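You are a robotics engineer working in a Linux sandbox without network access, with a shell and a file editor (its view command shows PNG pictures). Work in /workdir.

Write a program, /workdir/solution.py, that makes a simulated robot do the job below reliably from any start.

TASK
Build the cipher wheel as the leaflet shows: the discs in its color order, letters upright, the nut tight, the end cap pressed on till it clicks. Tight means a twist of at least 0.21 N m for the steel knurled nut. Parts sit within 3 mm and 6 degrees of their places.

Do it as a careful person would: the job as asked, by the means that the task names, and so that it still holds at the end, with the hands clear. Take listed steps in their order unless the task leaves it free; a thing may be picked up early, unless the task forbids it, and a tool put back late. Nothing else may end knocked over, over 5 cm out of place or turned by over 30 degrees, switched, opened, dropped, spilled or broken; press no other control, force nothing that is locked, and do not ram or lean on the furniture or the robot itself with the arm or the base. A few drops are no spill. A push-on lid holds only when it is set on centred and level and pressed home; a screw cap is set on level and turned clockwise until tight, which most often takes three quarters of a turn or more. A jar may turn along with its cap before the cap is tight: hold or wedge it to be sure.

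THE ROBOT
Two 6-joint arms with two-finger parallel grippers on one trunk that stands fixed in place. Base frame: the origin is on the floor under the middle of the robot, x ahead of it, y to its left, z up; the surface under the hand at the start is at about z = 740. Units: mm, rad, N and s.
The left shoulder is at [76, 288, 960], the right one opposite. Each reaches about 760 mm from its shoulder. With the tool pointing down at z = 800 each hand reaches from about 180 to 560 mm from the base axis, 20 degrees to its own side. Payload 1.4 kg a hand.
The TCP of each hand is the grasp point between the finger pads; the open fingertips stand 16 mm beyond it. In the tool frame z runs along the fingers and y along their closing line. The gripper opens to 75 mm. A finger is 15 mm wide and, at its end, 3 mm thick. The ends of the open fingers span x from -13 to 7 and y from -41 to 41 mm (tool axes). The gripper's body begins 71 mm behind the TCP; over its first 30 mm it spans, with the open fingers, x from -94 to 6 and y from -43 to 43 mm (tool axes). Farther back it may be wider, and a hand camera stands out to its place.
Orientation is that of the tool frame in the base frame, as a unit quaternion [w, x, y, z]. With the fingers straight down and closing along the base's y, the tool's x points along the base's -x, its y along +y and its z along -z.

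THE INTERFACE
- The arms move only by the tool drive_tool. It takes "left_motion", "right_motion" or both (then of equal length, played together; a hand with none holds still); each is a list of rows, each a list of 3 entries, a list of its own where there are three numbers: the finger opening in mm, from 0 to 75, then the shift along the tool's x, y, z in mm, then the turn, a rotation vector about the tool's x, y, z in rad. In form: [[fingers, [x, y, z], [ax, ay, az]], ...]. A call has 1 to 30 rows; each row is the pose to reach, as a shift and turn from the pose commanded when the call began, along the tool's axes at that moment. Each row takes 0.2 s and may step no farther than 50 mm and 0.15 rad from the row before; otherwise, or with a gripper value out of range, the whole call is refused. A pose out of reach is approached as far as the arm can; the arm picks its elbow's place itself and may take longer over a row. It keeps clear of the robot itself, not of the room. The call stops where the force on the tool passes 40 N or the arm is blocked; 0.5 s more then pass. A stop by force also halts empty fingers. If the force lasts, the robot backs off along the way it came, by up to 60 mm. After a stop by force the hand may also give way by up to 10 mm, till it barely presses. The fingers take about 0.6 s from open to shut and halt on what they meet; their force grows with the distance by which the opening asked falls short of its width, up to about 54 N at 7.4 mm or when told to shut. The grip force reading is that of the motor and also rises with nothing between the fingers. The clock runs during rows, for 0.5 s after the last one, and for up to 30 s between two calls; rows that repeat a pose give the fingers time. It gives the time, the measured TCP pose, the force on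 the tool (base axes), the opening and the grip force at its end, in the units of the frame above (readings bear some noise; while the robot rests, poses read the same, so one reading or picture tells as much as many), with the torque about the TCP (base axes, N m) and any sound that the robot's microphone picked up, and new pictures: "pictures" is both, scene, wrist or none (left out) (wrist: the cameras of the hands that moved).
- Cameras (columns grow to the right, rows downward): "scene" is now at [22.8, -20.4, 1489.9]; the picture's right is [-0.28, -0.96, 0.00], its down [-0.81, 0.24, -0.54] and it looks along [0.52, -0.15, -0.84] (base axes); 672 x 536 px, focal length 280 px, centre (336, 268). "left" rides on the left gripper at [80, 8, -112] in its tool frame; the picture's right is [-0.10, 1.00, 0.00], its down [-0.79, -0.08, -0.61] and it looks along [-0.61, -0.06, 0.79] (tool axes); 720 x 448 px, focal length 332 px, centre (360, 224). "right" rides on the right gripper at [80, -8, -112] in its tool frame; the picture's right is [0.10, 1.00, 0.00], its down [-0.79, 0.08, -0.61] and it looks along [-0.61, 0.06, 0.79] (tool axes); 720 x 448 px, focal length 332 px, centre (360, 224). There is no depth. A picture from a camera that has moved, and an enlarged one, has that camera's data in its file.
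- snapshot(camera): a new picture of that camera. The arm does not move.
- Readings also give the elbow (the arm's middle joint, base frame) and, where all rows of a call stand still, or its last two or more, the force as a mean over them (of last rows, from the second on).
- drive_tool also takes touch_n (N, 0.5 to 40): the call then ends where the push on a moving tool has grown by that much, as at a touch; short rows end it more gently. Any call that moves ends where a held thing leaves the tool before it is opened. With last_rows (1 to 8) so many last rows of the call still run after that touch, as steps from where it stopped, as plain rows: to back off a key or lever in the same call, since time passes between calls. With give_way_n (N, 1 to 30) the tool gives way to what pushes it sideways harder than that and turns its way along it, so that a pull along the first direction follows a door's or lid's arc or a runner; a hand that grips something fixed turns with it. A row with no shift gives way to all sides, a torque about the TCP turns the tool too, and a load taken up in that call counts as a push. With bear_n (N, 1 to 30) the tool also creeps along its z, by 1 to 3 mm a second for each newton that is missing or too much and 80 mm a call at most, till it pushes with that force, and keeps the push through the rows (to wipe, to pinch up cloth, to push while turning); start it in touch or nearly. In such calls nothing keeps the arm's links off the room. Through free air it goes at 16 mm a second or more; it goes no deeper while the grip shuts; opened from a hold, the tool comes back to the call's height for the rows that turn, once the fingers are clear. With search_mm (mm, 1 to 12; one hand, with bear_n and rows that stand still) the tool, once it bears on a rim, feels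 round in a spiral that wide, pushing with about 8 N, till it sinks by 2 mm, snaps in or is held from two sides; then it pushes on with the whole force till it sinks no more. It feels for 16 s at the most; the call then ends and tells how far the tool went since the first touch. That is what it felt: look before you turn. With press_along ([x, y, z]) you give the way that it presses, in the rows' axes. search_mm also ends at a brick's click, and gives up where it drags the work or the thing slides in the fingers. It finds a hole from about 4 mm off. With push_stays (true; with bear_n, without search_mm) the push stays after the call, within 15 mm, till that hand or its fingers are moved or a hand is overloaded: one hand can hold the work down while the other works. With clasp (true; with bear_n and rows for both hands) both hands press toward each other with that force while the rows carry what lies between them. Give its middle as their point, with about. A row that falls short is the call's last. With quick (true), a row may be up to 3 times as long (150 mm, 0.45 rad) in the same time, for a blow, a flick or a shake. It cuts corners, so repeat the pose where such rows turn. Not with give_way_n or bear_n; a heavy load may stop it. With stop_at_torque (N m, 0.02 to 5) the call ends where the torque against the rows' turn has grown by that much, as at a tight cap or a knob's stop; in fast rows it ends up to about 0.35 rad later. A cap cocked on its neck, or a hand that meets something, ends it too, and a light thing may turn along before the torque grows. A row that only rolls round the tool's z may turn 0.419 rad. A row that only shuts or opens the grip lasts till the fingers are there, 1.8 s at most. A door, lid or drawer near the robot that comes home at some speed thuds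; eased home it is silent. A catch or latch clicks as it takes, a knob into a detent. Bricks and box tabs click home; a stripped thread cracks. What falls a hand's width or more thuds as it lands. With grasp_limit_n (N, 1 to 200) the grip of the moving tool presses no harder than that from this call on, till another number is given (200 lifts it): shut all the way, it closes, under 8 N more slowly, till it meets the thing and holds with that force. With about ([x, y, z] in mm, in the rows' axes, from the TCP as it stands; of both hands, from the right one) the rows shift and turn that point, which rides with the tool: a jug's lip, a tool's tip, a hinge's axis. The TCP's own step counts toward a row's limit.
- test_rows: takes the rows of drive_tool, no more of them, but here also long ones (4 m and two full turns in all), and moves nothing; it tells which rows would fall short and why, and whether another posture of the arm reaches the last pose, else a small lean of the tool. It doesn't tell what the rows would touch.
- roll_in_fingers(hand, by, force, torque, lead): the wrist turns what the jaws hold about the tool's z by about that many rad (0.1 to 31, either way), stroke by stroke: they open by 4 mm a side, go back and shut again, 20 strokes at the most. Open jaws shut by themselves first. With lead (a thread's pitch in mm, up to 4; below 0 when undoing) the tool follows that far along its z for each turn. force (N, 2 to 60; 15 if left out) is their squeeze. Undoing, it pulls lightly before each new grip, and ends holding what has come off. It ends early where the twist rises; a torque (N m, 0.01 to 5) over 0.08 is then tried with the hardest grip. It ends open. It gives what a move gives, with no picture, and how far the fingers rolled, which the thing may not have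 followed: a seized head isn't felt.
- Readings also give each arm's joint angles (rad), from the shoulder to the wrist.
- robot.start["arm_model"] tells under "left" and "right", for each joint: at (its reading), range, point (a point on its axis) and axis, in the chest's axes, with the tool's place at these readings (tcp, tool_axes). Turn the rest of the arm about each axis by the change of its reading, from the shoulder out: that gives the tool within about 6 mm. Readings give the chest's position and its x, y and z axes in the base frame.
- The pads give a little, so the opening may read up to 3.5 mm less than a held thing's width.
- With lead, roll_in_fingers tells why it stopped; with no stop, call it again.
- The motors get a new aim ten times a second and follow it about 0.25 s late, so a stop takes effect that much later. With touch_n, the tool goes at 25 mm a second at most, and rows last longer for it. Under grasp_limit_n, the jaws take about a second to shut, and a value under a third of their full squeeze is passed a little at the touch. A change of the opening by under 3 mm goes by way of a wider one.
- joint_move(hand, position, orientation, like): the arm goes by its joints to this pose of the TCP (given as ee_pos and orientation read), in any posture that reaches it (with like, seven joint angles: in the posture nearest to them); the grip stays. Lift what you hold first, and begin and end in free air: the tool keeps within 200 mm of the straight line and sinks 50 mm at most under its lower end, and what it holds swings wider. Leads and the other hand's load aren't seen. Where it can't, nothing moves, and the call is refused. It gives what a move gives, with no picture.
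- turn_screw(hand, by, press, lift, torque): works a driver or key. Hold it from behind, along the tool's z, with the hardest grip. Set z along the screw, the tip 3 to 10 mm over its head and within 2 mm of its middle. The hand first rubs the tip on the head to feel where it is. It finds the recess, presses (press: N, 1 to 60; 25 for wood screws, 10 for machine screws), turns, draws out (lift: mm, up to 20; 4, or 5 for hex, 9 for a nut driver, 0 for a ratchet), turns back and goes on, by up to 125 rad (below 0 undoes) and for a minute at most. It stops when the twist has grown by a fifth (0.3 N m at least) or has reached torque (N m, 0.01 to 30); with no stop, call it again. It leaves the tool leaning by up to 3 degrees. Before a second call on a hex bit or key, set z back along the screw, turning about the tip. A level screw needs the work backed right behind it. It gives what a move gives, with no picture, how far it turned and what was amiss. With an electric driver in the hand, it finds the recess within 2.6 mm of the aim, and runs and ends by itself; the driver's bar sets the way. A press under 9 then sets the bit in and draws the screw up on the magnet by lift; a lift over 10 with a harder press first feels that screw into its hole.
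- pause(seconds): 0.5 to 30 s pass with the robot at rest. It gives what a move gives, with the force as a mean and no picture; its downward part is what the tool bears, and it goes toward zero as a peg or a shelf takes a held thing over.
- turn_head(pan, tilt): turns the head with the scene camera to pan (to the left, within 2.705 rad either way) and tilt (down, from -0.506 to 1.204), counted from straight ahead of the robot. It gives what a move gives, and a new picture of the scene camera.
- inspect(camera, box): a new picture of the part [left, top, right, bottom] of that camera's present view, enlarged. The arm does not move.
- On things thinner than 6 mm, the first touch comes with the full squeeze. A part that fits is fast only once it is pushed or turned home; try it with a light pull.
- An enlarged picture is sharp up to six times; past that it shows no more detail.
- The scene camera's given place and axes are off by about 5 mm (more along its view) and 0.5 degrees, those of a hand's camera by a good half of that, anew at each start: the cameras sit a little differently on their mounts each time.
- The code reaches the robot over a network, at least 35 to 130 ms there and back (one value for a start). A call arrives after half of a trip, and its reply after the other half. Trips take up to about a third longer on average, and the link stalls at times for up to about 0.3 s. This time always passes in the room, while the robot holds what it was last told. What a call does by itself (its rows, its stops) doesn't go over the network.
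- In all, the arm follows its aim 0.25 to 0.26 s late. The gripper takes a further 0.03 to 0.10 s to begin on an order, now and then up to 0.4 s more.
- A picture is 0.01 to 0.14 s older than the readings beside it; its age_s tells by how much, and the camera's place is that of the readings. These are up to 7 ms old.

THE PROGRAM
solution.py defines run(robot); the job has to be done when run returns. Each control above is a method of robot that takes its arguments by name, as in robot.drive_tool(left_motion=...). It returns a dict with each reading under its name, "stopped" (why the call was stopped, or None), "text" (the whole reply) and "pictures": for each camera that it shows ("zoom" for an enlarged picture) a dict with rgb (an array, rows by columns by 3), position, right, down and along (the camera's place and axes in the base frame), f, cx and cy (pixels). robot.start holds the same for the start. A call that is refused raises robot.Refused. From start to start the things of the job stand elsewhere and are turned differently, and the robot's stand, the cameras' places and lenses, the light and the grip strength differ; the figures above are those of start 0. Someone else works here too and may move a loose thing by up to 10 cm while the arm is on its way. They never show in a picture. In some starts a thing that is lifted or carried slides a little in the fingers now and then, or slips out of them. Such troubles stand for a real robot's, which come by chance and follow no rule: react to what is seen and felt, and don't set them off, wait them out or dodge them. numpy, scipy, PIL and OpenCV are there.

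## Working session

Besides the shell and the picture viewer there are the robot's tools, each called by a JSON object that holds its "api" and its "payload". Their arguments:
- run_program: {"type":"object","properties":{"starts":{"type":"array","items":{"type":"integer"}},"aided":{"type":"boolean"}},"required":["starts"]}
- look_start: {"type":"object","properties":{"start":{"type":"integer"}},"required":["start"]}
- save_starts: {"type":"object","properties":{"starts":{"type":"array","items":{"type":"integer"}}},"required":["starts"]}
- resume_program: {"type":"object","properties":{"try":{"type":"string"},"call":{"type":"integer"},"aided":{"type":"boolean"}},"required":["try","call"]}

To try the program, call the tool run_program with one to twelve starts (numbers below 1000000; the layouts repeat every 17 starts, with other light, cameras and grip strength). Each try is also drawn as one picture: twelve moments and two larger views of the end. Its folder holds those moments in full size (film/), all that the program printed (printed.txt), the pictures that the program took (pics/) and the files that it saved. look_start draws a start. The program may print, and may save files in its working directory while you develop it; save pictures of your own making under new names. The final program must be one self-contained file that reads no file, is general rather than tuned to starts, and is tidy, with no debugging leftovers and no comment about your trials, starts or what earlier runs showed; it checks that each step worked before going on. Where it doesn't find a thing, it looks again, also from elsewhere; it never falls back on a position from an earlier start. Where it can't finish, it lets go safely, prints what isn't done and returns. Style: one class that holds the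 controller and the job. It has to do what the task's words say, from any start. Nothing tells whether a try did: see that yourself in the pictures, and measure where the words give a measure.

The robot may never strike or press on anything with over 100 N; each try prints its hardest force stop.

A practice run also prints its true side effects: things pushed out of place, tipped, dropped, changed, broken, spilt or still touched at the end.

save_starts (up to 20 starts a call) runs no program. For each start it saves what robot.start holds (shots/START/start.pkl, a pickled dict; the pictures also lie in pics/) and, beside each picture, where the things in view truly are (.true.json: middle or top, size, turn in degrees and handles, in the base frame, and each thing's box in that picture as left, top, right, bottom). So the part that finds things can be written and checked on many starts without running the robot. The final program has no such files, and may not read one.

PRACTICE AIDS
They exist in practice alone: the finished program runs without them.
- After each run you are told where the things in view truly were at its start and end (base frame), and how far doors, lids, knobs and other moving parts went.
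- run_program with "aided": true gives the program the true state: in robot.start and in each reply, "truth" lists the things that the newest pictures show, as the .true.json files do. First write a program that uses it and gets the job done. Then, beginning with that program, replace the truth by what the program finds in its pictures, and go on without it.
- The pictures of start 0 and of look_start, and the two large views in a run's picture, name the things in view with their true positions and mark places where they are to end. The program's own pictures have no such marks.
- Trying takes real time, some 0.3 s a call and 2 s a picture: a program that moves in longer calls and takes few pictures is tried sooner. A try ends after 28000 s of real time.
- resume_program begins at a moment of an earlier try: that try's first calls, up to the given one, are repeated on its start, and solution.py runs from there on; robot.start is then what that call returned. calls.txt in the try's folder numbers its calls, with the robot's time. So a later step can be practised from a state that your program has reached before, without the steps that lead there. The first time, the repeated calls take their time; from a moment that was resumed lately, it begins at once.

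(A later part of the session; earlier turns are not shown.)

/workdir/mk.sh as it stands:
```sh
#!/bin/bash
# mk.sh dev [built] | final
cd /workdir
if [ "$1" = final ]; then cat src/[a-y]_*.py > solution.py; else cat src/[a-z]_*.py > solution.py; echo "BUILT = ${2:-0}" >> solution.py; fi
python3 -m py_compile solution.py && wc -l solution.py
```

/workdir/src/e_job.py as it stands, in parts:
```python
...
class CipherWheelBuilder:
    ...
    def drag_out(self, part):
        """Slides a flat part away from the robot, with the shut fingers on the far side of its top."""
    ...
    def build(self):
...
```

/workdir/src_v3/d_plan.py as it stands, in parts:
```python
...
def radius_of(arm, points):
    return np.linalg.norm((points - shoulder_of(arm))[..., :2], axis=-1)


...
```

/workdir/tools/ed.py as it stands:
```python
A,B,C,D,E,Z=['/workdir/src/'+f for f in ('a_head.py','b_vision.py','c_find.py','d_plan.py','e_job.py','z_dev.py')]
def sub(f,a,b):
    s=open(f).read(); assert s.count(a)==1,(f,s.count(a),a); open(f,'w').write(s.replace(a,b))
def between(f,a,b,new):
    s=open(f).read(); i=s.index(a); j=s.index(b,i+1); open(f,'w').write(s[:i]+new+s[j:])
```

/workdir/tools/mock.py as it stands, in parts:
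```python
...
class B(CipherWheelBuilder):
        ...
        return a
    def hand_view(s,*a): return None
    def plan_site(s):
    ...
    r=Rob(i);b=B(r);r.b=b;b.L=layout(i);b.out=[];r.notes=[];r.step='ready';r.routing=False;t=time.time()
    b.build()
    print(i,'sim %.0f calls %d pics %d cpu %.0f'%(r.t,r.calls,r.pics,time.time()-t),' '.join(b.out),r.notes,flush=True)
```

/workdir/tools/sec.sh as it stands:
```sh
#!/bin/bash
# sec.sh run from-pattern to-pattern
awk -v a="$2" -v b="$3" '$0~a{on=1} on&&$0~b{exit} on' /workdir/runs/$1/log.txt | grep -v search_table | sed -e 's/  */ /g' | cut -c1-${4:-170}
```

```bash
cd /workdir && sed -i 's/    def hand_view(s,\*a): return None/    def hand_view(s,*a): return None\n    def glance(s,*a): pass/' tools/mock.py && python3 tools/mock.py 12 14 | cut -c1-600; python3 - <<'E'
exec(open('tools/ed.py').read())
sub(Z,"        b.build()\n","""        HOOK(b)
        b.build()
""")
open(Z,'a').write('''def HOOK(b):
    inner = b.add
    def add(part):
        if part is b.discs[0] and radius_of(b.arms[0], b.discs[2].place.origin) < 165: b.drag_out(b.discs[2])
        inner(part)
    b.add = add
''')
E
./mk.sh dev
```

```text
The cipher wheel is built.
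12 sim 368 calls 229 pics 103 cpu 28 site [414.  14.]->[414.  14.] blu:L10/1 yel:L10/1 red:L-10/7 whi:L-5/3 pur:L10/2 ora:L10/3 tea:L10/3 fir:R15/3 sec:R0/2 bri:L10/4 nut:L-5/3 turn l0 75 end:L-5/3 ['bridge m9 c-1 row 11/18 at [ 362. -302. 1004.  -27.    0.    0.] obs [ 352. -314. 1004.]']
The cipher wheel is built.
14 sim 389 calls 209 pics 96 cpu 29 site [615. -14.]->[430. -50.] bri:L0/1 foo:R40/9 blu:R10/1 yel:L20/3 red:L20/2 whi:R15/2 pur:L20/4 ora:R10/3 tea:L25/6 fir:R20/4 sec:R20/4 bri:L20/6 nut:L20/3 turn r0 200 end:R25/5 []
1641 solution.py
```

{"api": "run_program", "payload": {"starts": [46,48,49,50,51,41,39,54], "aided": true}}

```text
start 46: the program ran to its end; ended at 443 s after 139 calls; force stops 0; side effects: none; picture: runs/022_start46/film.png
truly, at the start (base frame, mm): green iron foot middle [414.0, 14.0, 810.0], turned -16.0 degrees; blue cipher disc middle [257.0, -118.0, 746.0], turned 67.0 degrees; yellow cipher disc middle [377.0, 323.0, 746.0], turned -19.0 degrees; red cipher disc middle [215.0, 298.0, 746.0], turned -163.0 degrees; white cipher disc middle [188.0, 73.0, 746.0], turned 162.0 degrees; purple cipher disc middle [408.0, 128.0, 746.0], turned -119.0 degrees; orange cipher disc middle [284.0, 131.0, 746.0], turned 18.0 degrees; teal cipher disc middle [288.0, 236.0, 746.0], turned 99.0 degrees; brass post middle [398.0, -118.0, 799.0], turned 80.0 degrees; brass post middle [390.0, -165.0, 799.0], turned 80.0 degrees; maple bridge middle [294.0, 2.0, 745.0], turned 102.0 degrees; steel knurled nut middle [217.0, 137.0, 747.0], turned 92.0 degrees; white end cap middle [224.0, 232.0, 750.0], turned -16.0 degrees; brass thumb nut middle [275.0, 344.0, 747.0], turned 90.0 degrees; letter block middle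 [330.0, 390.0, 756.0], turned -87.0 degrees; post holder middle [394.0, -142.0, 748.0], turned -100.0 degrees
truly, at the end (base frame, mm): green iron foot middle [414.0, 14.0, 810.0], turned -16.0 degrees; blue cipher disc middle [415.0, 14.0, 763.0], turned 120.0 degrees; yellow cipher disc middle [414.0, 14.0, 775.0], turned -45.0 degrees; red cipher disc middle [414.0, 14.0, 787.0], turned 58.0 degrees; white cipher disc middle [188.0, 73.0, 746.0], turned 162.0 degrees; purple cipher disc middle [408.0, 128.0, 746.0], turned -119.0 degrees; orange cipher disc middle [284.0, 131.0, 746.0], turned 18.0 degrees; teal cipher disc middle [288.0, 236.0, 746.0], turned 99.0 degrees; brass post middle [398.0, -118.0, 799.0], turned 80.0 degrees; brass post middle [390.0, -165.0, 799.0], turned 80.0 degrees; maple bridge middle [294.0, 2.0, 745.0], turned 102.0 degrees; steel knurled nut middle [217.0, 137.0, 747.0], turned 92.0 degrees; white end cap middle [224.0, 232.0, 750.0], turned -16.0 degrees; red stamp handle middle [210.0, 520.0, 768.0], turned -90.0 degrees; cipher leaflet middle [341.0, -421.0, 873.0], turned -88.0 degrees; brass thumb nut middle [255.0, 398.0, 747.0], turned 90.0 degrees
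truly, parts that move: crayon case lid turns from 0 (shut) to 115 (open) degrees: -0 at the start, -0 to -0 on the way, -0 at the end; hole punch lever turns from 0 (shut) to 27 (open) degrees: -0 at the start, -0 to -0 on the way, -0 at the end
Trying to put on the red disc: the fingers do not get down beside the red disc.
Trying to put on the red disc: the fingers do not get down beside the red disc.
Trying to put on the white disc: the white disc is not where it was seen.
Trying to put on the white disc: the white disc is not where it was seen.
Trying to put on the white disc: the white disc is not where it was seen.
Trying to put on the white disc: the white disc is not where it was seen.
Trying to put on the white disc: the white disc is not where it was seen.
Not done: put on the white disc; put on the purple disc; put on the orange disc; put on the teal disc; put on the first post; put on the second post; put on the bridge; put on the nut; tighten the nut; press on the end cap.

start 48: the program ran to its end; ended at 677 s after 269 calls; force stops 0; side effects: none; picture: runs/022_start48/film.png
truly, at the start (base frame, mm): green iron foot middle [615.0, -14.0, 810.0], turned -20.0 degrees; blue cipher disc middle [452.0, -265.0, 746.0], turned 60.0 degrees; yellow cipher disc middle [557.0, 143.0, 746.0], turned -105.0 degrees; red cipher disc middle [398.0, 165.0, 746.0], turned -170.0 degrees; white cipher disc middle [547.0, -123.0, 746.0], turned 149.0 degrees; purple cipher disc middle [458.0, 83.0, 746.0], turned -85.0 degrees; orange cipher disc middle [459.0, -184.0, 746.0], turned -89.0 degrees; teal cipher disc middle [500.0, 14.0, 746.0], turned 2.0 degrees; brass post middle [582.0, -223.0, 799.0], turned 76.0 degrees; maple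 bridge middle [375.0, 2.0, 745.0], turned -107.0 degrees; steel knurled nut middle [604.0, 211.0, 747.0], turned 60.0 degrees; white end cap middle [435.0, -126.0, 750.0], turned 11.0 degrees; red stamp handle middle [410.0, 420.0, 768.0], turned -90.0 degrees; letter block middle [425.0, 550.0, 756.0], turned -90.0 degrees; letter frame middle [474.0, 420.0, 765.0], turned -90.0 degrees; brass thumb nut middle [455.0, 298.0, 747.0], turned 90.0 degrees
truly, at the end (base frame, mm): green iron foot middle [423.0, -45.0, 810.0], turned -20.0 degrees; blue cipher disc middle [424.0, -44.0, 763.0], turned 165.0 degrees; yellow cipher disc middle [424.0, -45.0, 775.0], turned -128.0 degrees; red cipher disc middle [424.0, -45.0, 787.0], turned 167.0 degrees; white cipher disc middle [424.0, -44.0, 799.0], turned 156.0 degrees; purple cipher disc middle [424.0, -44.0, 811.0], turned -79.0 degrees; orange cipher disc middle [424.0, -44.0, 823.0], turned -83.0 degrees; teal cipher disc middle [424.0, -45.0, 835.0], turned -33.0 degrees; brass post middle [386.0, -31.0, 800.0], turned 59.0 degrees; brass post middle [461.0, -58.0, 800.0], turned 61.0 degrees; maple bridge middle [423.0, -44.0, 848.0], turned -21.0 degrees; steel knurled nut middle [423.0, -45.0, 860.0], turned -122.0 degrees; white end cap middle [423.0, -45.0, 881.0], turned -4.0 degrees; red stamp handle middle [410.0, 420.0, 768.0], turned -90.0 degrees; letter block middle [425.0, 550.0, 756.0], turned -90.0 degrees; cipher leaflet middle [505.0, -534.0, 873.0], turned -90.0 degrees
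truly, parts that move: crayon case lid turns from 0 (shut) to 115 (open) degrees: -0 at the start, -0 to -0 on the way, -0 at the end; hole punch lever turns from 0 (shut) to 27 (open) degrees: -0 at the start, -0 to -0 on the way, -0 at the end
The cipher wheel is built.

start 49: the program ran to its end; ended at 911 s after 371 calls; force stops 1, the hardest at 45 N; side effects: none; picture: runs/022_start49/film.png
truly, at the start (base frame, mm): green iron foot middle [437.0, -24.0, 810.0], turned -46.0 degrees; blue cipher disc middle [262.0, -223.0, 746.0], turned 83.0 degrees; yellow cipher disc middle [460.0, 268.0, 746.0], turned -20.0 degrees; red cipher disc middle [331.0, 107.0, 746.0], turned -175.0 degrees; white cipher disc middle [351.0, -176.0, 746.0], turned -115.0 degrees; purple cipher disc middle [409.0, 110.0, 746.0], turned -63.0 degrees; orange cipher disc middle [267.0, -117.0, 746.0], turned -44.0 degrees; teal cipher disc middle [381.0, 231.0, 746.0], turned 58.0 degrees; brass post middle [438.0, -166.0, 799.0], turned 110.0 degrees; brass post middle [454.0, -211.0, 799.0], turned 110.0 degrees; maple bridge middle [244.0, -1.0, 745.0], turned -116.0 degrees; steel knurled nut middle [269.0, 112.0, 747.0], turned -174.0 degrees; white end cap middle [311.0, 222.0, 750.0], turned 4.0 degrees; post holder middle [446.0, -189.0, 748.0], turned -70.0 degrees; brass thumb nut middle [325.0, 294.0, 747.0], turned 90.0 degrees; letter block middle [380.0, 340.0, 756.0], turned -87.0 degrees
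truly, at the end (base frame, mm): green iron foot middle [437.0, -24.0, 810.0], turned -46.0 degrees; blue cipher disc middle [437.0, -24.0, 763.0], turned 115.0 degrees; yellow cipher disc middle [436.0, -24.0, 775.0], turned -32.0 degrees; red cipher disc middle [437.0, -24.0, 787.0], turned -177.0 degrees; white cipher disc middle [437.0, -24.0, 799.0], turned -98.0 degrees; purple cipher disc middle [437.0, -24.0, 811.0], turned -45.0 degrees; orange cipher disc middle [437.0, -24.0, 823.0], turned -87.0 degrees; teal cipher disc middle [437.0, -24.0, 835.0], turned 36.0 degrees; brass post middle [464.0, -53.0, 800.0], turned 46.0 degrees; brass post middle [409.0, 5.0, 800.0], turned 174.0 degrees; maple bridge middle [437.0, -24.0, 848.0], turned 133.0 degrees; steel knurled nut middle [437.0, -24.0, 860.0], turned 69.0 degrees; white end cap middle [437.0, -24.0, 881.0], turned 13.0 degrees; cipher leaflet middle [319.0, -489.0, 873.0], turned -89.0 degrees; red stamp handle middle [260.0, 470.0, 768.0], turned -90.0 degrees; brass thumb nut middle [305.0, 348.0, 747.0], turned 90.0 degrees
truly, parts that move: hole punch lever turns from 0 (shut) to 27 (open) degrees: -0 at the start, -0 to -0 on the way, -0 at the end; crayon case lid turns from 0 (shut) to 115 (open) degrees: -0 at the start, -0 to -0 on the way, -0 at the end
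Trying to put on the blue disc: the fingers do not get down beside the blue disc.
Trying to tighten the nut: the right arm was stopped on its way (stopped in row 2 (right hand): the force on the tool passed its limit at 45 N (the readings are from after the stop); the commanded pose is now the measured one).
The cipher wheel is built.

start 50: the program ran to its end; ended at 580 s after 162 calls; force stops 0; side effects: none; picture: runs/022_start50/film.png
truly, at the start (base frame, mm): green iron foot middle [458.0, 3.0, 810.0], turned -99.0 degrees; blue cipher disc middle [308.0, -211.0, 746.0], turned 83.0 degrees; yellow cipher disc middle [510.0, 229.0, 746.0], turned 62.0 degrees; red cipher disc middle [390.0, 202.0, 746.0], turned 152.0 degrees; white cipher disc middle [400.0, -166.0, 746.0], turned -22.0 degrees; purple cipher disc middle [481.0, 139.0, 746.0], turned -74.0 degrees; orange cipher disc middle [319.0, -130.0, 746.0], turned -25.0 degrees; teal cipher disc middle [289.0, 221.0, 746.0], turned 36.0 degrees; brass post middle [477.0, -179.0, 799.0], turned 96.0 degrees; brass post middle [483.0, -226.0, 799.0], turned 96.0 degrees; maple bridge middle [343.0, -10.0, 745.0], turned -64.0 degrees; steel knurled nut middle [345.0, 113.0, 747.0], turned 0.0 degrees; white end cap middle [267.0, 110.0, 750.0], turned -40.0 degrees; brass thumb nut middle [375.0, 294.0, 747.0], turned 90.0 degrees; brass thumb nut middle [355.0, 348.0, 747.0], turned 90.0 degrees; letter block middle [430.0, 340.0, 756.0], turned -87.0 degrees
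truly, at the end (base frame, mm): green iron foot middle [459.0, 3.0, 810.0], turned -99.0 degrees; blue cipher disc middle [458.0, 3.0, 763.0], turned -157.0 degrees; yellow cipher disc middle [459.0, 3.0, 775.0], turned 46.0 degrees; red cipher disc middle [459.0, 3.0, 787.0], turned 144.0 degrees; white cipher disc middle [459.0, 3.0, 799.0], turned 4.0 degrees; purple cipher disc middle [458.0, 3.0, 811.0], turned -91.0 degrees; orange cipher disc middle [458.0, 3.0, 823.0], turned -12.0 degrees; teal cipher disc middle [458.0, 3.0, 835.0], turned 30.0 degrees; brass post middle [477.0, -179.0, 799.0], turned 96.0 degrees; brass post middle [438.0, -220.0, 756.0], turned 81.0 degrees; maple bridge middle [343.0, -10.0, 745.0], turned -64.0 degrees; steel knurled nut middle [345.0, 113.0, 747.0], turned 0.0 degrees; white end cap middle [267.0, 110.0, 750.0], turned -40.0 degrees; red stamp handle middle [310.0, 470.0, 768.0], turned -90.0 degrees; cipher leaflet middle [396.0, -487.0, 873.0], turned -91.0 degrees; brass thumb nut middle [355.0, 348.0, 747.0], turned 90.0 degrees
truly, parts that move: crayon case lid turns from 0 (shut) to 115 (open) degrees: -0 at the start, -0 to -0 on the way, -0 at the end; hole punch lever turns from 0 (shut) to 27 (open) degrees: -0 at the start, -0 to -0 on the way, -0 at the end
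Trying to put on the first post: the foot is not where it was seen.
Trying to put on the first post: the right arm does not get where it is sent.
Trying to put on the first post: the foot is not where it was seen.
Trying to put on the first post: the foot is not where it was seen.
Trying to put on the first post: the right arm does not get where it is sent.
Not done: put on the first post; put on the second post; put on the bridge; put on the nut; tighten the nut; press on the end cap.

start 51: the program ran to its end; ended at 706 s after 280 calls; force stops 0; side effects: none; picture: runs/022_start51/film.png
truly, at the start (base frame, mm): green iron foot middle [563.0, -113.0, 810.0], turned -43.0 degrees; blue cipher disc middle [342.0, -312.0, 746.0], turned 98.0 degrees; yellow cipher disc middle [562.0, 109.0, 746.0], turned 169.0 degrees; red cipher disc middle [423.0, -38.0, 746.0], turned -57.0 degrees; white cipher disc middle [427.0, -309.0, 746.0], turned -28.0 degrees; purple cipher disc middle [533.0, 25.0, 746.0], turned -126.0 degrees; orange cipher disc middle [421.0, -176.0, 746.0], turned -170.0 degrees; teal cipher disc middle [483.0, 120.0, 746.0], turned -17.0 degrees; brass post middle [508.0, -255.0, 799.0], turned 97.0 degrees; maple bridge middle [341.0, -152.0, 745.0], turned -104.0 degrees; steel knurled nut middle [349.0, 27.0, 747.0], turned 113.0 degrees; white end cap middle [378.0, 93.0, 750.0], turned 123.0 degrees; red stamp handle middle [360.0, 370.0, 768.0], turned -90.0 degrees; letter block middle [375.0, 500.0, 756.0], turned -90.0 degrees; letter frame middle [424.0, 370.0, 765.0], turned -90.0 degrees; letter block middle [425.0, 546.0, 756.0], turned -86.0 degrees
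truly, at the end (base frame, mm): green iron foot middle [419.0, -32.0, 810.0], turned -42.0 degrees; blue cipher disc middle [419.0, -31.0, 763.0], turned 125.0 degrees; yellow cipher disc middle [419.0, -32.0, 775.0], turned 159.0 degrees; red cipher disc middle [419.0, -32.0, 787.0], turned -72.0 degrees; white cipher disc middle [419.0, -31.0, 799.0], turned 88.0 degrees; purple cipher disc middle [419.0, -32.0, 811.0], turned -139.0 degrees; orange cipher disc middle [419.0, -31.0, 823.0], turned -143.0 degrees; teal cipher disc middle [419.0, -31.0, 835.0], turned -40.0 degrees; brass post middle [448.0, -59.0, 800.0], turned 50.0 degrees; brass post middle [389.0, -5.0, 800.0], turned -89.0 degrees; maple bridge middle [419.0, -32.0, 848.0], turned 137.0 degrees; steel knurled nut middle [419.0, -32.0, 860.0], turned 58.0 degrees; white end cap middle [419.0, -32.0, 881.0], turned 110.0 degrees; red stamp handle middle [360.0, 370.0, 768.0], turned -90.0 degrees; letter block middle [375.0, 500.0, 756.0], turned -90.0 degrees; letter frame middle [424.0, 370.0, 765.0], turned -90.0 degrees
truly, parts that move: crayon case lid turns from 0 (shut) to 115 (open) degrees: -0 at the start, -0 to -0 on the way, -0 at the end; hole punch lever turns from 0 (shut) to 27 (open) degrees: -0 at the start, -0 to -0 on the way, -0 at the end
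Trying to put on the orange disc: the fingers have not closed on the orange disc.
The cipher wheel is built.

start 41: the program ran to its end; ended at 668 s after 232 calls; force stops 0; side effects: none; picture: runs/022_start41/film.png
truly, at the start (base frame, mm): green iron foot middle [472.0, 4.0, 810.0], turned -88.0 degrees; blue cipher disc middle [462.0, -208.0, 746.0], turned 77.0 degrees; yellow cipher disc middle [512.0, 238.0, 746.0], turned 107.0 degrees; red cipher disc middle [426.0, 193.0, 746.0], turned -29.0 degrees; white cipher disc middle [408.0, -107.0, 746.0], turned 87.0 degrees; purple cipher disc middle [555.0, 2.0, 746.0], turned 93.0 degrees; orange cipher disc middle [352.0, -203.0, 746.0], turned -24.0 degrees; teal cipher disc middle [418.0, 116.0, 746.0], turned 100.0 degrees; brass post middle [554.0, -98.0, 799.0], turned 108.0 degrees; brass post middle [569.0, -144.0, 799.0], turned 108.0 degrees; maple bridge middle [351.0, 20.0, 745.0], turned 38.0 degrees; steel knurled nut middle [568.0, 135.0, 747.0], turned 138.0 degrees; white end cap middle [365.0, 213.0, 750.0], turned 125.0 degrees; brass thumb nut middle [425.0, 294.0, 747.0], turned 90.0 degrees; brass thumb nut middle [405.0, 348.0, 747.0], turned 90.0 degrees; letter block middle [480.0, 340.0, 756.0], turned -87.0 degrees
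truly, at the end (base frame, mm): green iron foot middle [452.0, 19.0, 810.0], turned -88.0 degrees; blue cipher disc middle [452.0, 19.0, 763.0], turned -165.0 degrees; yellow cipher disc middle [452.0, 19.0, 775.0], turned 91.0 degrees; red cipher disc middle [452.0, 19.0, 787.0], turned -36.0 degrees; white cipher disc middle [452.0, 19.0, 799.0], turned 91.0 degrees; purple cipher disc middle [452.0, 19.0, 811.0], turned 97.0 degrees; orange cipher disc middle [452.0, 19.0, 823.0], turned 0.0 degrees; teal cipher disc middle [452.0, 19.0, 835.0], turned 103.0 degrees; brass post middle [453.0, -21.0, 800.0], turned -175.0 degrees; brass post middle [451.0, 59.0, 800.0], turned -177.0 degrees; maple bridge middle [452.0, 19.0, 848.0], turned -89.0 degrees; steel knurled nut middle [452.0, 19.0, 860.0], turned 43.0 degrees; white end cap middle [452.0, 19.0, 881.0], turned 109.0 degrees; cipher leaflet middle [414.0, -481.0, 873.0], turned -91.0 degrees; red stamp handle middle [360.0, 470.0, 768.0], turned -90.0 degrees; brass thumb nut middle [405.0, 348.0, 747.0], turned 90.0 degrees
truly, parts that move: hole punch lever turns from 0 (shut) to 27 (open) degrees: -0 at the start, -0 to -0 on the way, -0 at the end; crayon case lid turns from 0 (shut) to 115 (open) degrees: -0 at the start, -0 to -0 on the way, -0 at the end
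The cipher wheel is built.

start 39: the program ran to its end; ended at 555 s after 224 calls; force stops 0; side effects: none; picture: runs/022_start39/film.png
truly, at the start (base frame, mm): green iron foot middle [388.0, 23.0, 810.0], turned -125.0 degrees; blue cipher disc middle [357.0, -122.0, 746.0], turned 87.0 degrees; yellow cipher disc middle [488.0, 286.0, 746.0], turned 118.0 degrees; red cipher disc middle [330.0, 156.0, 746.0], turned 178.0 degrees; white cipher disc middle [504.0, 58.0, 746.0], turned 157.0 degrees; purple cipher disc middle [496.0, 186.0, 746.0], turned -7.0 degrees; orange cipher disc middle [287.0, -97.0, 746.0], turned 172.0 degrees; teal cipher disc middle [397.0, 153.0, 746.0], turned -86.0 degrees; brass post middle [447.0, -115.0, 799.0], turned 68.0 degrees; brass post middle [430.0, -160.0, 799.0], turned 68.0 degrees; maple bridge middle [276.0, 40.0, 745.0], turned 102.0 degrees; steel knurled nut middle [326.0, 308.0, 747.0], turned 136.0 degrees; white end cap middle [358.0, 237.0, 750.0], turned 29.0 degrees; post holder middle [438.0, -137.0, 748.0], turned -112.0 degrees; brass thumb nut middle [375.0, 344.0, 747.0], turned 90.0 degrees; cipher leaflet middle [386.0, -421.0, 873.0], turned -92.0 degrees
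truly, at the end (base frame, mm): green iron foot middle [388.0, 23.0, 810.0], turned -126.0 degrees; blue cipher disc middle [387.0, 23.0, 763.0], turned 76.0 degrees; yellow cipher disc middle [388.0, 23.0, 775.0], turned 86.0 degrees; red cipher disc middle [388.0, 23.0, 787.0], turned 176.0 degrees; white cipher disc middle [388.0, 23.0, 799.0], turned 155.0 degrees; purple cipher disc middle [388.0, 23.0, 811.0], turned -8.0 degrees; orange cipher disc middle [388.0, 23.0, 823.0], turned -180.0 degrees; teal cipher disc middle [388.0, 23.0, 835.0], turned -86.0 degrees; brass post middle [364.0, -9.0, 800.0], turned 64.0 degrees; brass post middle [411.0, 56.0, 800.0], turned 135.0 degrees; maple bridge middle [387.0, 23.0, 848.0], turned 54.0 degrees; steel knurled nut middle [388.0, 23.0, 860.0], turned 61.0 degrees; white end cap middle [388.0, 23.0, 881.0], turned -2.0 degrees; cipher leaflet middle [386.0, -421.0, 873.0], turned -92.0 degrees; red stamp handle middle [310.0, 520.0, 768.0], turned -90.0 degrees; brass thumb nut middle [355.0, 398.0, 747.0], turned 90.0 degrees
truly, parts that move: hole punch lever turns from 0 (shut) to 27 (open) degrees: -0 at the start, -0 to -0 on the way, -0 at the end; crayon case lid turns from 0 (shut) to 115 (open) degrees: -0 at the start, -0 to -0 on the way, -0 at the end
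The cipher wheel is built.

start 54: the program ran to its end; ended at 697 s after 299 calls; force stops 0; side effects: none; picture: runs/022_start54/film.png
truly, at the start (base frame, mm): green iron foot middle [553.0, 46.0, 810.0], turned -24.0 degrees; blue cipher disc middle [355.0, -158.0, 746.0], turned 25.0 degrees; yellow cipher disc middle [325.0, 248.0, 746.0], turned 93.0 degrees; red cipher disc middle [424.0, 93.0, 746.0], turned -98.0 degrees; white cipher disc middle [537.0, -99.0, 746.0], turned -161.0 degrees; purple cipher disc middle [366.0, 170.0, 746.0], turned 69.0 degrees; orange cipher disc middle [440.0, -102.0, 746.0], turned -28.0 degrees; teal cipher disc middle [500.0, 181.0, 746.0], turned -15.0 degrees; brass post middle [438.0, 19.0, 799.0], turned 93.0 degrees; brass post middle [440.0, -29.0, 799.0], turned 93.0 degrees; maple bridge middle [346.0, -14.0, 745.0], turned -100.0 degrees; steel knurled nut middle [566.0, 298.0, 747.0], turned 120.0 degrees; white end cap middle [397.0, 287.0, 750.0], turned 85.0 degrees; brass thumb nut middle [425.0, 344.0, 747.0], turned 90.0 degrees; brass thumb nut middle [405.0, 398.0, 747.0], turned 90.0 degrees; post holder middle [439.0, -5.0, 748.0], turned -87.0 degrees
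truly, at the end (base frame, mm): green iron foot middle [474.0, 161.0, 810.0], turned -12.0 degrees; blue cipher disc middle [474.0, 162.0, 763.0], turned 56.0 degrees; yellow cipher disc middle [474.0, 162.0, 775.0], turned 86.0 degrees; red cipher disc middle [474.0, 161.0, 787.0], turned -157.0 degrees; white cipher disc middle [474.0, 162.0, 799.0], turned -141.0 degrees; purple cipher disc middle [474.0, 161.0, 811.0], turned 80.0 degrees; orange cipher disc middle [474.0, 161.0, 823.0], turned -16.0 degrees; teal cipher disc middle [474.0, 161.0, 835.0], turned -26.0 degrees; brass post middle [435.0, 170.0, 800.0], turned 133.0 degrees; brass post middle [513.0, 153.0, 800.0], turned 110.0 degrees; maple bridge middle [474.0, 162.0, 848.0], turned -13.0 degrees; steel knurled nut middle [474.0, 161.0, 860.0], turned 50.0 degrees; white end cap middle [474.0, 161.0, 881.0], turned 76.0 degrees; red stamp handle middle [360.0, 520.0, 768.0], turned -90.0 degrees; cipher leaflet middle [447.0, -432.0, 873.0], turned -95.0 degrees; brass thumb nut middle [405.0, 398.0, 747.0], turned 90.0 degrees
truly, parts that move: hole punch lever turns from 0 (shut) to 27 (open) degrees: -0 at the start, -0 to -0 on the way, -0 at the end; crayon case lid turns from 0 (shut) to 115 (open) degrees: -0 at the start, -0 to -0 on the way, -0 at the end
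Trying to set the foot within reach: the foot has been moved.
The cipher wheel is built.
```

```bash
cd /workdir && tools/sec.sh 022_start50 '== add first post' 'xxx' 165 | head -64; echo; grep -n '== \|!!' runs/022_start46/log.txt | head -30 | tr '\n' ';' | sed 's/  */ /g'
```

```text
115 311.7 == add first post
115 311.7 plan right cost 5.5 tilt 25 take yaw -3
116 316.8 drive l 18 [162.8 431.3 953. ] gap 63.4 F [-0.8, -1.9, -0.3] M [-0.02, -0.01, 0.01] 
117 317.6 drive l 1 [156.1 440.5 950.3] gap 63.4 F [0.6, 0.1, -0.2] M [-0.02, 0.0, -0.01] 
118 324.7 drive r 18 [ 475.4 -228.4 1008.4] gap 30.3 F [2.3, 0.4, 1.9] M [0.04, 0.04, -0.02] 
119 326.3 drive r 5 [ 474.5 -224.8 893.7] gap 30.3 F [-1.1, -0.1, -0.2] M [0.02, 0.0, -0.03] 
119 326.3 locate grey m 0.52 q 0.59 d [ 3.1 -0.1 -3.9] yaw -0.4 lean [-0.3 0.2] 0.5s
119 326.3 - grasp right first post
120 327.8 drive r 2 [ 477.7 -224.8 876.7] gap 30.3 F [-0.4, 0.1, 1.0] M [-0.01, 0.05, 0.01] 
121 330.0 drive r 8 {'touch_n': 4} [ 477.1 -224.6 839.8] gap 30.3 F [0.2, 0.2, 0.3] M [0.0, -0.01, 0.01] 
121 330.0 locate grey m 0.54 q 0.63 d [-0.1 -0.2 -0.3] yaw -0.3 lean [-0.3 0.3] 0.4s
122 331.6 drive r 2 [ 477.5 -225.1 842.7] gap 13.1 F [2.2, 0.4, 0.3] M [0.01, 0.02, -0.04] 
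123 333.0 drive r 4 [ 476.1 -225.1 870.1] gap 13.1 F [-1.1, -0.7, -2.1] M [-0.04, -0.02, -0.03] 
123 333.0 fit_held_post q 0.49 d [-0.1 -0.9 -0.6] rot [ 0.4 -0.1 -0.2] 0.2s
123 333.0 put yaw (80, 6.6)
123 333.0 - peek right first post
124 347.7 drive r 19 [473.7 45.2 879.4] gap 13.1 F [0.6, 1.0, 3.0] M [-0.13, 0.0, 0.06] 
124 347.7 fit_held_post q 0.38 d [ 0.7 1.1 -0.2] rot [-0.6 0.5 0.3] 0.2s
124 347.7 locate green m 0.35 q 0.67 d [-2.6 -0.3 3.4] yaw -1.7 lean [ 0.9 -0.2] 0.4s
124 347.7 OVER est [14.9 12.3 40.9] true [ 6.7 -23.5 97. ] tilt 72 ERR [ 5.5 33.8 -56.1]
124 347.7 - line_up right first post
125 349.7 drive r 4 [470.4 34.2 862.6] gap 13.0 F [3.6, 1.1, 4.2] M [-0.22, 0.02, 0.12] 
125 349.7 fit_held_post q 0.23 d [-0.3 0.8 -0.7] rot [-0.3 0.1 0.2] 0.2s
125 349.7 locate green m 0.37 q 0.67 d [-2.6 2.2 0.1] yaw 0.7 lean [0. 0.] 0.3s
125 349.7 OVER est [13.9 -5.3 24.4] true [ 5.7 -38.5 97. ] tilt 84 ERR [ 5.9 33.7 -72.6]
126 351.5 drive r 3 [468.5 34.9 861.3] gap 13.0 F [6.8, -0.8, 4.4] M [-0.22, -0.01, 0.18] 
126 351.5 fit_held_post q 0.23 d [-0.3 0.8 -0.8] rot [-0.3 0.1 0.1] 0.2s
126 351.5 locate green m 0.37 q 0.63 d [-2. 0.5 0.3] yaw 0.4 lean [0.1 0.1] 0.3s
126 351.5 OVER est [13.8 -6. 22.9] true [ 5.7 -38.5 97. ] tilt 85 ERR [ 6. 33.4 -74.1]
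127 353.2 drive r 3 [458.1 38.1 862.5] gap 13.1 F [7.5, -0.6, 5.1] M [-0.29, -0.01, 0.21] 
127 353.2 fit_held_post q 0.26 d [-0.7 0.3 -0.8] rot [-0.1 -0.1 0.1] 0.2s
127 353.2 locate green m 0.12 q 0.32 d [-1.9 -4. 1.4] yaw -0.3 lean [-0.2 0. ] 0.3s
127 353.2 locate green m 0.04 q 0.13 d [-0. -0.5 0. ] yaw 0.2 lean [0.1 0. ] 0.3s
127 353.2 locate green m 0.05 q 0.15 d [ 2.1 1.9 -0.5] yaw 1.4 lean [-0. -0.] 0.3s
127 353.2 !! sight the foot is not where it was seen
127 353.2 == back_off
128 355.9 drive r 3 [448.7 38.3 882.4] gap 13.0 F [2.3, -1.8, -0.3] M [0.01, -0.07, 0.1] 
128 355.9 == survey
129 384.0 drive r 18 [ 227.9 -282. 1032.8] gap 13.0 F [0.4, -0.1, -1.5] M [-0.02, -0.06, -0.03] ['right hand out of reach, approached as far as the arm can: row 17 (
129 384.0 !! survey the right arm does not get where it is sent
129 384.0 == back_off
130 384.8 drive r 3 [ 227.7 -282.2 1033.1] gap 13.0 F [0.5, 0.3, -1.8] M [-0.05, -0.02, 0.01] ['right hand out of reach, approached as far as the arm can: row 1 (row
130 384.8 == survey
131 390.6 drive r 10 [ 155.9 -439.6 949.3] gap 13.0 F [1.3, -0.8, -1.2] M [-0.03, -0.02, -0.05] 
134 391.7 == add first post
134 391.7 put yaw (80, 7.0)
134 391.7 put yaw (80, 7.0)
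134 391.7 - peek right first post
135 426.2 drive r 18 [245.1 110.9 988.1] gap 13.0 F [0.5, 0.1, -1.1] M [-0.01, -0.02, 0.04] 
136 428.8 drive r 10 [455.1 40.6 874.7] gap 13.0 F [-5.5, -2.3, 0.8] M [-0.02, 0.02, -0.05] 
136 428.8 fit_held_post q 0.15 d [-0.2 0.1 -0.8] rot [-0.1 0.1 0. ] 0.1s
136 428.8 locate green m 0.22 q 0.59 d [ 2.9 -1.4 1. ] yaw -0.7 lean [-0.5 -0.4] 0.4s
136 428.8 locate green m 0.05 q 0.11 d [-2.9 -1.5 -1.2] yaw 0.4 lean [-1.2 -0.4] 0.3s
136 428.8 !! sight the foot is not where it was seen
136 428.8 == back_off
137 431.1 drive r 3 [457. 40.7 897.8] gap 13.0 F [-1.9, 0.7, -1.9] M [0.04, 0.0, -0.05] 
137 431.1 == survey
138 459.1 drive r 18 [ 239.2 -278. 1020.1] gap 13.0 F [0.4, 0.3, -1.2] M [-0.06, -0.05, -0.06] 
139 461.3 drive r 8 [ 161.4 -441.6 950.2] gap 13.0 F [0.3, 0.1, -0.3] M [-0.03, 0.03, 0.0] 
142 462.4 == add first post
142 462.4 put yaw (80, 7.0)
142 462.4 put yaw (80, 7.0)
142 462.4 - peek right first post
143 494.8 drive r 18 [ 257.7 91.6 1026.2] gap 13.0 F [-1.1, -3.1, -3.0] M [0.04, -0.05, -0.05] 

1: 0 0.0 == survey;29: 6 12.4 == get_ready;44: 11 43.9 == survey;82: 21 76.0 == add blue disc;128: 35 113.4 == add yellow disc;170: 49 150.4 == add red disc;178: 53 158.2 !! grasp the fingers do not get down beside the red disc;179: 53 158.2 == back_off;182: 55 160.4 == survey;204: 59 165.9 == add red disc;212: 63 186.7 !! grasp the fingers do not get down beside the red disc;213: 63 186.7 == back_off;216: 65 188.7 == survey;238: 69 195.6 == add red disc;274: 82 245.5 == add white disc;282: 84 254.7 !! sight the white disc is not where it was seen;283: 84 254.7 == back_off;286: 86 257.7 == survey;307: 91 265.7 == add white disc;322: 96 298.3 !! sight the white disc is not where it was seen;323: 96 298.3 == back_off;326: 98 301.2 == survey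;347:103 309.2 == add white disc;365:109 344.1 !! sight the white disc is not where it was seen;366:109 344.1 == back_off;369:111 347.0 == survey;390:116 356.3 == add white disc;404:120 387.0 !! sight the white disc is not where it was seen;405:120 387.0 == back_off;408:122 389.9 == survey;
```

```bash
cd /workdir && tools/sec.sh 022_start46 'drag_out' '== add blue' 150; tools/sec.sh 022_start46 '== add red' '== survey' 150;  tools/sec.sh 022_start46 '== add white' '== survey' 150; tools/sec.sh 022_start49 '== add blue' '== survey' 150; tools/sec.sh 022_start51 '== add orange' '== survey' 150
```

```text
 16 55.2 - drag_out red disc
 17 69.8 drive l 13 [226.5 314.7 812. ] gap 39.9 F [-0.7, 0.8, -0.5] M [0.0, -0.03, -0.02] 
 17 69.8 locate red m 0.74 q 0.68 d [ -2.2 -13.3 -2.6] yaw 0.0 lean [-0.1 0.1] 0.2s
 18 71.3 drive l 3 [227.3 304. 777.6] gap 0.0 F [-0.4, 0.2, 0.7] M [0.0, 0.05, -0.04] 
 19 72.8 drive l 5 {'touch_n': 4} [225.5 304.7 770.4] gap 0.0 F [1.4, -0.2, 0.1] M [-0.01, -0.01, 0.04] TOUCH row 4 
 20 74.6 drive l 6 [270.2 304.6 766.4] gap 0.0 F [-0.3, -0.4, -0.6] M [-0.02, 0.01, -0.05] 
 21 76.0 drive l 4 [271.3 304.5 809.2] gap 39.8 F [0.0, -0.5, -0.7] M [0.02, 0.01, 0.0] 
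 21 76.0 locate red m 0.01 q 0.13 d [-16.5 8. -1.6] yaw 0.0 lean [ 0. -0.] 0.2s
 21 76.0 locate red m 0.86 q 0.97 d [-0. 0.1 3.8] yaw -0.0 lean [-0.1 -0. ] 0.1s
 49 150.4 == add red disc
 49 150.4 plan left cost 5.1 tilt -5 take yaw -0
 50 154.5 drive l 13 [220.7 302.6 800.7] gap 66.6 F [-0.2, 0.3, 0.8] M [0.01, 0.03, -0.01] 
 50 154.5 locate red m 0.58 q 0.53 d [ 6.6 -1. -7.1] yaw 0.0 lean [ 0.1 -0.1] 0.2s
 50 154.5 - grasp left red disc
 51 155.8 drive l 2 [227.2 303.9 768.7] gap 66.6 F [0.9, -0.3, 0.3] M [0.0, 0.0, 0.02] 
 52 157.2 drive l 6 {'touch_n': 4} [226.5 304.2 759.5] gap 66.6 F [0.4, 0.4, 0.7] M [0.01, 0.03, -0.04] TOUCH row 4 
 53 158.2 drive l 4 {'touch_n': 8} [225.2 304.5 759.4] gap 66.6 F [0.5, 0.4, 0.3] M [0.0, 0.03, 0.01] TOUCH row 2 
 53 158.2 !! grasp the fingers do not get down beside the red disc
 53 158.2 == back_off
 54 159.2 drive l 1 [225.6 305.7 759.8] gap 74.4 F [0.8, 0.8, -0.8] M [-0.03, -0.01, 0.0] 
 55 160.4 drive l 3 [227.5 305.6 782.7] gap 74.4 F [-0.4, 0.6, -0.3] M [-0.01, 0.02, 0.02] 
 82 245.5 == add white disc
 82 245.5 plan left cost 5.0 tilt 0 take yaw -10
 83 252.7 drive l 18 [270.6 88.5 937.7] gap 65.5 F [0.7, -0.9, 0.1] M [0.02, 0.02, 0.01] 
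 84 254.7 drive l 7 [187.1 89.6 806.3] gap 65.5 F [-0.2, -0.5, 0.9] M [0.02, -0.02, -0.03] 
 84 254.7 locate white m 0.03 q 0.07 d [-0.8 11.8 -0.1] yaw 0.0 lean [ 0. -0.] 0.3s
 84 254.7 locate white m 0.13 q 0.19 d [ 0. 0.1 -0.1] yaw 0.0 lean [-0. 0.] 0.1s
 84 254.7 locate white m 0.04 q 0.07 d [ 1.7 -0.2 0.4] yaw -0.0 lean [0. 0.] 0.1s
 84 254.7 !! sight the white disc is not where it was seen
 84 254.7 == back_off
 85 256.5 drive l 1 [187. 89.5 806. ] gap 73.6 F [0.0, 1.0, 0.4] M [-0.01, 0.01, 0.01] 
 86 257.7 drive l 3 [186.5 90.9 830.2] gap 73.6 F [0.5, 0.3, -0.3] M [0.01, -0.02, -0.06] 
 16 70.5 == add blue disc
 16 70.5 plan left cost 4.2 tilt 25 take yaw -90
 17 78.0 drive r 18 [ 175.9 -413. 974.3] gap 74.9 F [0.3, 0.9, 0.4] M [0.04, 0.01, -0.01] 
 18 78.9 drive r 2 [ 156.1 -438.3 946.9] gap 74.9 F [1.3, 0.1, 1.6] M [0.01, -0.01, 0.02] 
 19 90.7 drive l 18 [286.7 -47. 902.1] gap 66.2 F [-0.4, 0.8, 0.7] M [0.01, 0.01, -0.02] 
 20 92.6 drive l 7 [ 256.4 -225.6 805.7] gap 66.2 F [-0.9, 1.3, -0.3] M [-0.03, -0.05, -0.02] 
 20 92.6 locate blue m 0.47 q 0.40 d [ -7.9 -11.2 3.4] yaw -0.0 lean [-0.2 -0.2] 0.3s
 20 92.6 - grasp left blue disc
 21 94.0 drive l 2 [ 247.3 -237.9 783.4] gap 66.2 F [-1.0, 2.6, -0.2] M [-0.02, 0.01, -0.02] 
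 22 95.4 drive l 6 {'touch_n': 4} [ 246.9 -238.8 773.5] gap 66.2 F [0.8, 0.3, 0.9] M [-0.03, 0.03, -0.01] TOUCH row 4 
 23 96.6 drive l 4 {'touch_n': 8} [ 247. -238.7 773.2] gap 66.2 F [0.7, 0.8, 1.9] M [0.03, 0.1, -0.03] TOUCH row 3 
 23 96.6 !! grasp the fingers do not get down beside the blue disc
 23 96.6 == back_off
 24 97.6 drive l 1 [ 248.8 -238.8 773.6] gap 73.6 F [0.7, -0.8, 2.7] M [0.11, 0.12, 0.02] 
 25 98.8 drive l 3 [ 246.8 -236.9 794. ] gap 73.7 F [0.5, -0.9, -1.6] M [0.04, 0.06, 0.01] 
126 306.6 == add orange disc
126 306.6 plan right cost 3.1 tilt 10 take yaw 20
127 311.8 drive l 18 [253.8 421.3 950.6] gap 62.5 F [2.4, 0.6, -0.1] M [0.05, -0.02, 0.0] 
128 313.3 drive l 4 [156.4 438.4 949.4] gap 62.5 F [0.6, 2.2, 0.3] M [-0.03, 0.02, 0.0] 
129 317.6 drive r 17 [ 419.1 -177.1 806.2] gap 65.8 F [-0.8, -0.9, -0.7] M [0.02, 0.0, 0.0] 
129 317.6 locate orange m 0.59 q 0.65 d [-2.6 0.4 -1.8] yaw -0.0 lean [-0.2 -0. ] 0.2s
129 317.6 - grasp right orange disc
130 319.0 drive r 2 [ 414.9 -174.4 778.6] gap 65.8 F [-0.7, -0.6, 1.1] M [0.02, 0.02, 0.01] 
131 320.9 drive r 6 {'touch_n': 4} [ 415.8 -174. 757.2] gap 65.8 F [1.9, -0.1, 2.3] M [0.03, 0.06, -0.02] TOUCH row 6 
131 320.9 locate orange m 0.02 q 0.02 d [-4.5 4.9 -0. ] yaw 0.0 lean [-0. 0.] 0.2s
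132 322.6 drive r 2 [ 416.5 -175.8 758.9] gap 0.0 F [0.4, 0.5, -0.4] M [-0.01, -0.02, 0.02] 
132 322.6 !! grasp the fingers have not closed on the orange disc
132 322.6 == back_off
133 323.6 drive r 1 [ 416.4 -175.8 758.9] gap 7.9 F [0.3, -0.3, -1.6] M [-0.01, 0.02, 0.01] 
134 324.8 drive r 3 [ 416.8 -176.5 784.2] gap 7.9 F [-0.5, 1.1, -0.6] M [0.05, -0.01, -0.02] 
```

```bash
cd /workdir && ls && wc -l src/*.py && cat mk.sh && cat src/a_head.py
```

```text
__pycache__
dev
mk.sh
pics
runs
shots
solution.py
src
src_v0
src_v1
src_v2
src_v3
start0
tools
view
   75 src/a_head.py
  310 src/b_vision.py
  167 src/c_find.py
  150 src/d_plan.py
  831 src/e_job.py
  107 src/z_dev.py
 1640 total
#!/bin/bash
# mk.sh dev [built] | final
cd /workdir
if [ "$1" = final ]; then cat src/[a-y]_*.py > solution.py; else cat src/[a-z]_*.py > solution.py; echo "BUILT = ${2:-0}" >> solution.py; fi
python3 -m py_compile solution.py && wc -l solution.py
"""Builds the cipher wheel with two arms: discs, posts, bridge, nut and end cap on the foot.

The head camera finds the parts. A hand camera then measures each part before it is grasped, and
again, together with the foot, before it is set on. Lengths are in mm, angles in rad. A tool pose
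is the vector (x, y, z, yaw, tilt, side); a part's origin is the middle of its underside.
"""
import math
from collections import namedtuple
from functools import partial
from types import SimpleNamespace

import cv2
import numpy as np
from scipy import ndimage
from scipy.spatial import ConvexHull, cKDTree
from scipy.spatial.transform import Rotation

DEGREE = math.pi / 180
UP = np.array([0.0, 0.0, 1.0])
TABLE = 740.0
SIDE = {"left": 1, "right": -1}

# The leaflet's order of the discs, from the foot up.
DISC_ORDER = ("blue", "yellow", "red", "white", "purple", "orange", "teal")

# Hue, hue tolerance, saturation range and brightness range of the surfaces.
COLOURS = {
    "blue": (216, 18, 0.40, 1.0, 0.10, 1.0),
    "yellow": (50, 11, 0.40, 1.0, 0.25, 1.0),
    "red": (3, 8, 0.42, 1.0, 0.20, 1.0),
    "white": (0, 180, 0.0, 0.25, 0.35, 1.0),
    "purple": (272, 25, 0.28, 1.0, 0.12, 1.0),
    "orange": (27, 8, 0.68, 1.0, 0.20, 1.0),
    "teal": (177, 16, 0.40, 1.0, 0.20, 1.0),
    "steel": (0, 180, 0.0, 0.27, 0.10, 1.0),
    "maple": (47, 14, 0.15, 0.56, 0.30, 1.0),
    "green": (128, 48, 0.12, 0.60, 0.06, 0.60),
    "brass": (36, 20, 0.70, 1.0, 0.10, 1.0),
    "grey": (0, 180, 0.0, 0.32, 0.12, 0.75),
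}

# An upright cylinder (size: radius) or box (size: half length, half width), centred at x on the
# part's long axis. Holes in its top are (x, radius); bevel rounds its (lower, upper) rim.
Solid = namedtuple("Solid", "low high size colour x holes bevel", defaults=(0.0, (), (0.0, 0.0)))

PLATE_TOP, AXLE_TOP, DISC_HEIGHT, TENON, POST_SPAN, HOLDER_SPAN = 16.6, 140.5, 12.0, 9.6, 40.0, 24.0
PLATE = Solid(0, PLATE_TOP, (60, 40), "green", holes=((-POST_SPAN, 4), (POST_SPAN, 4)))
HOLDER = Solid(0, 16, (45, 17), "grey", holes=((-HOLDER_SPAN, 4), (HOLDER_SPAN, 4)))
DISC = Solid(0, DISC_HEIGHT, (24,), None, holes=((0, 4.3),), bevel=(1.0, 1.0))
BRIDGE = Solid(0, 10, (52, 12), "maple", holes=((-POST_SPAN, 4.3), (0, 4.3), (POST_SPAN, 4.3)))
NUT = Solid(3.4, 14, (14.4,), "steel", holes=((0, 4.4),))
CAP = Solid(0, 20, (7.7,), "white", bevel=(0.0, 6.8))
POST = (Solid(TENON, 95.6, (6.8,), "brass"), Solid(0, TENON, (3.9,), None, bevel=(3.0, 0.0)),
        Solid(95.6, 106.3, (3.9,), None, bevel=(0.0, 3.0)))

# Heights above the foot's underside.
POST_SEAT, BRIDGE_SEAT, NUT_SEAT, THREAD_TOP, CAP_SEAT = 7.0, 103.4, 113.4, 120.5, 131.0
# The axle would meet the palm if a disc were carried lower; from here it slides down.
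DISC_RELEASE = 66.0
# A part arrives this far above where it goes in.
HOVER = 18.0
NUT_LEAD = 1.25
# In N m: the twist that counts as tight, and what the wrist's friction adds to its reading.
NUT_TWIST, WRIST_FRICTION = 0.21, 0.07

# Points of the tool: the middle of the pads near their ends, the ends' corners, and corners of the open hand.
PAD = np.array([-2.0, 0.0, 10.0])
FINGERTIPS = np.array([[6.0, 0.0, 16.0], [-8.0, 0.0, 16.0]])
HAND = np.array([(x, sign * y, z) for sign in (-1, 1) for x, y, z in (
    (7, 42, 16), (-13, 42, 16), (7, 50, -14), (-28, 50, -14), (7, 62, -28), (-60, 64, -28), (-94, 64, -66),
    (112, 32, -98), (112, 32, -140))], float)
# The angle between the fingers and the hand camera's line of sight to their ends.
CAMERA_SLANT = 32 * DEGREE
# The front and the top of the robot's stand.
STAND_FRONT, STAND_TOP = 166.0, 856.0
```

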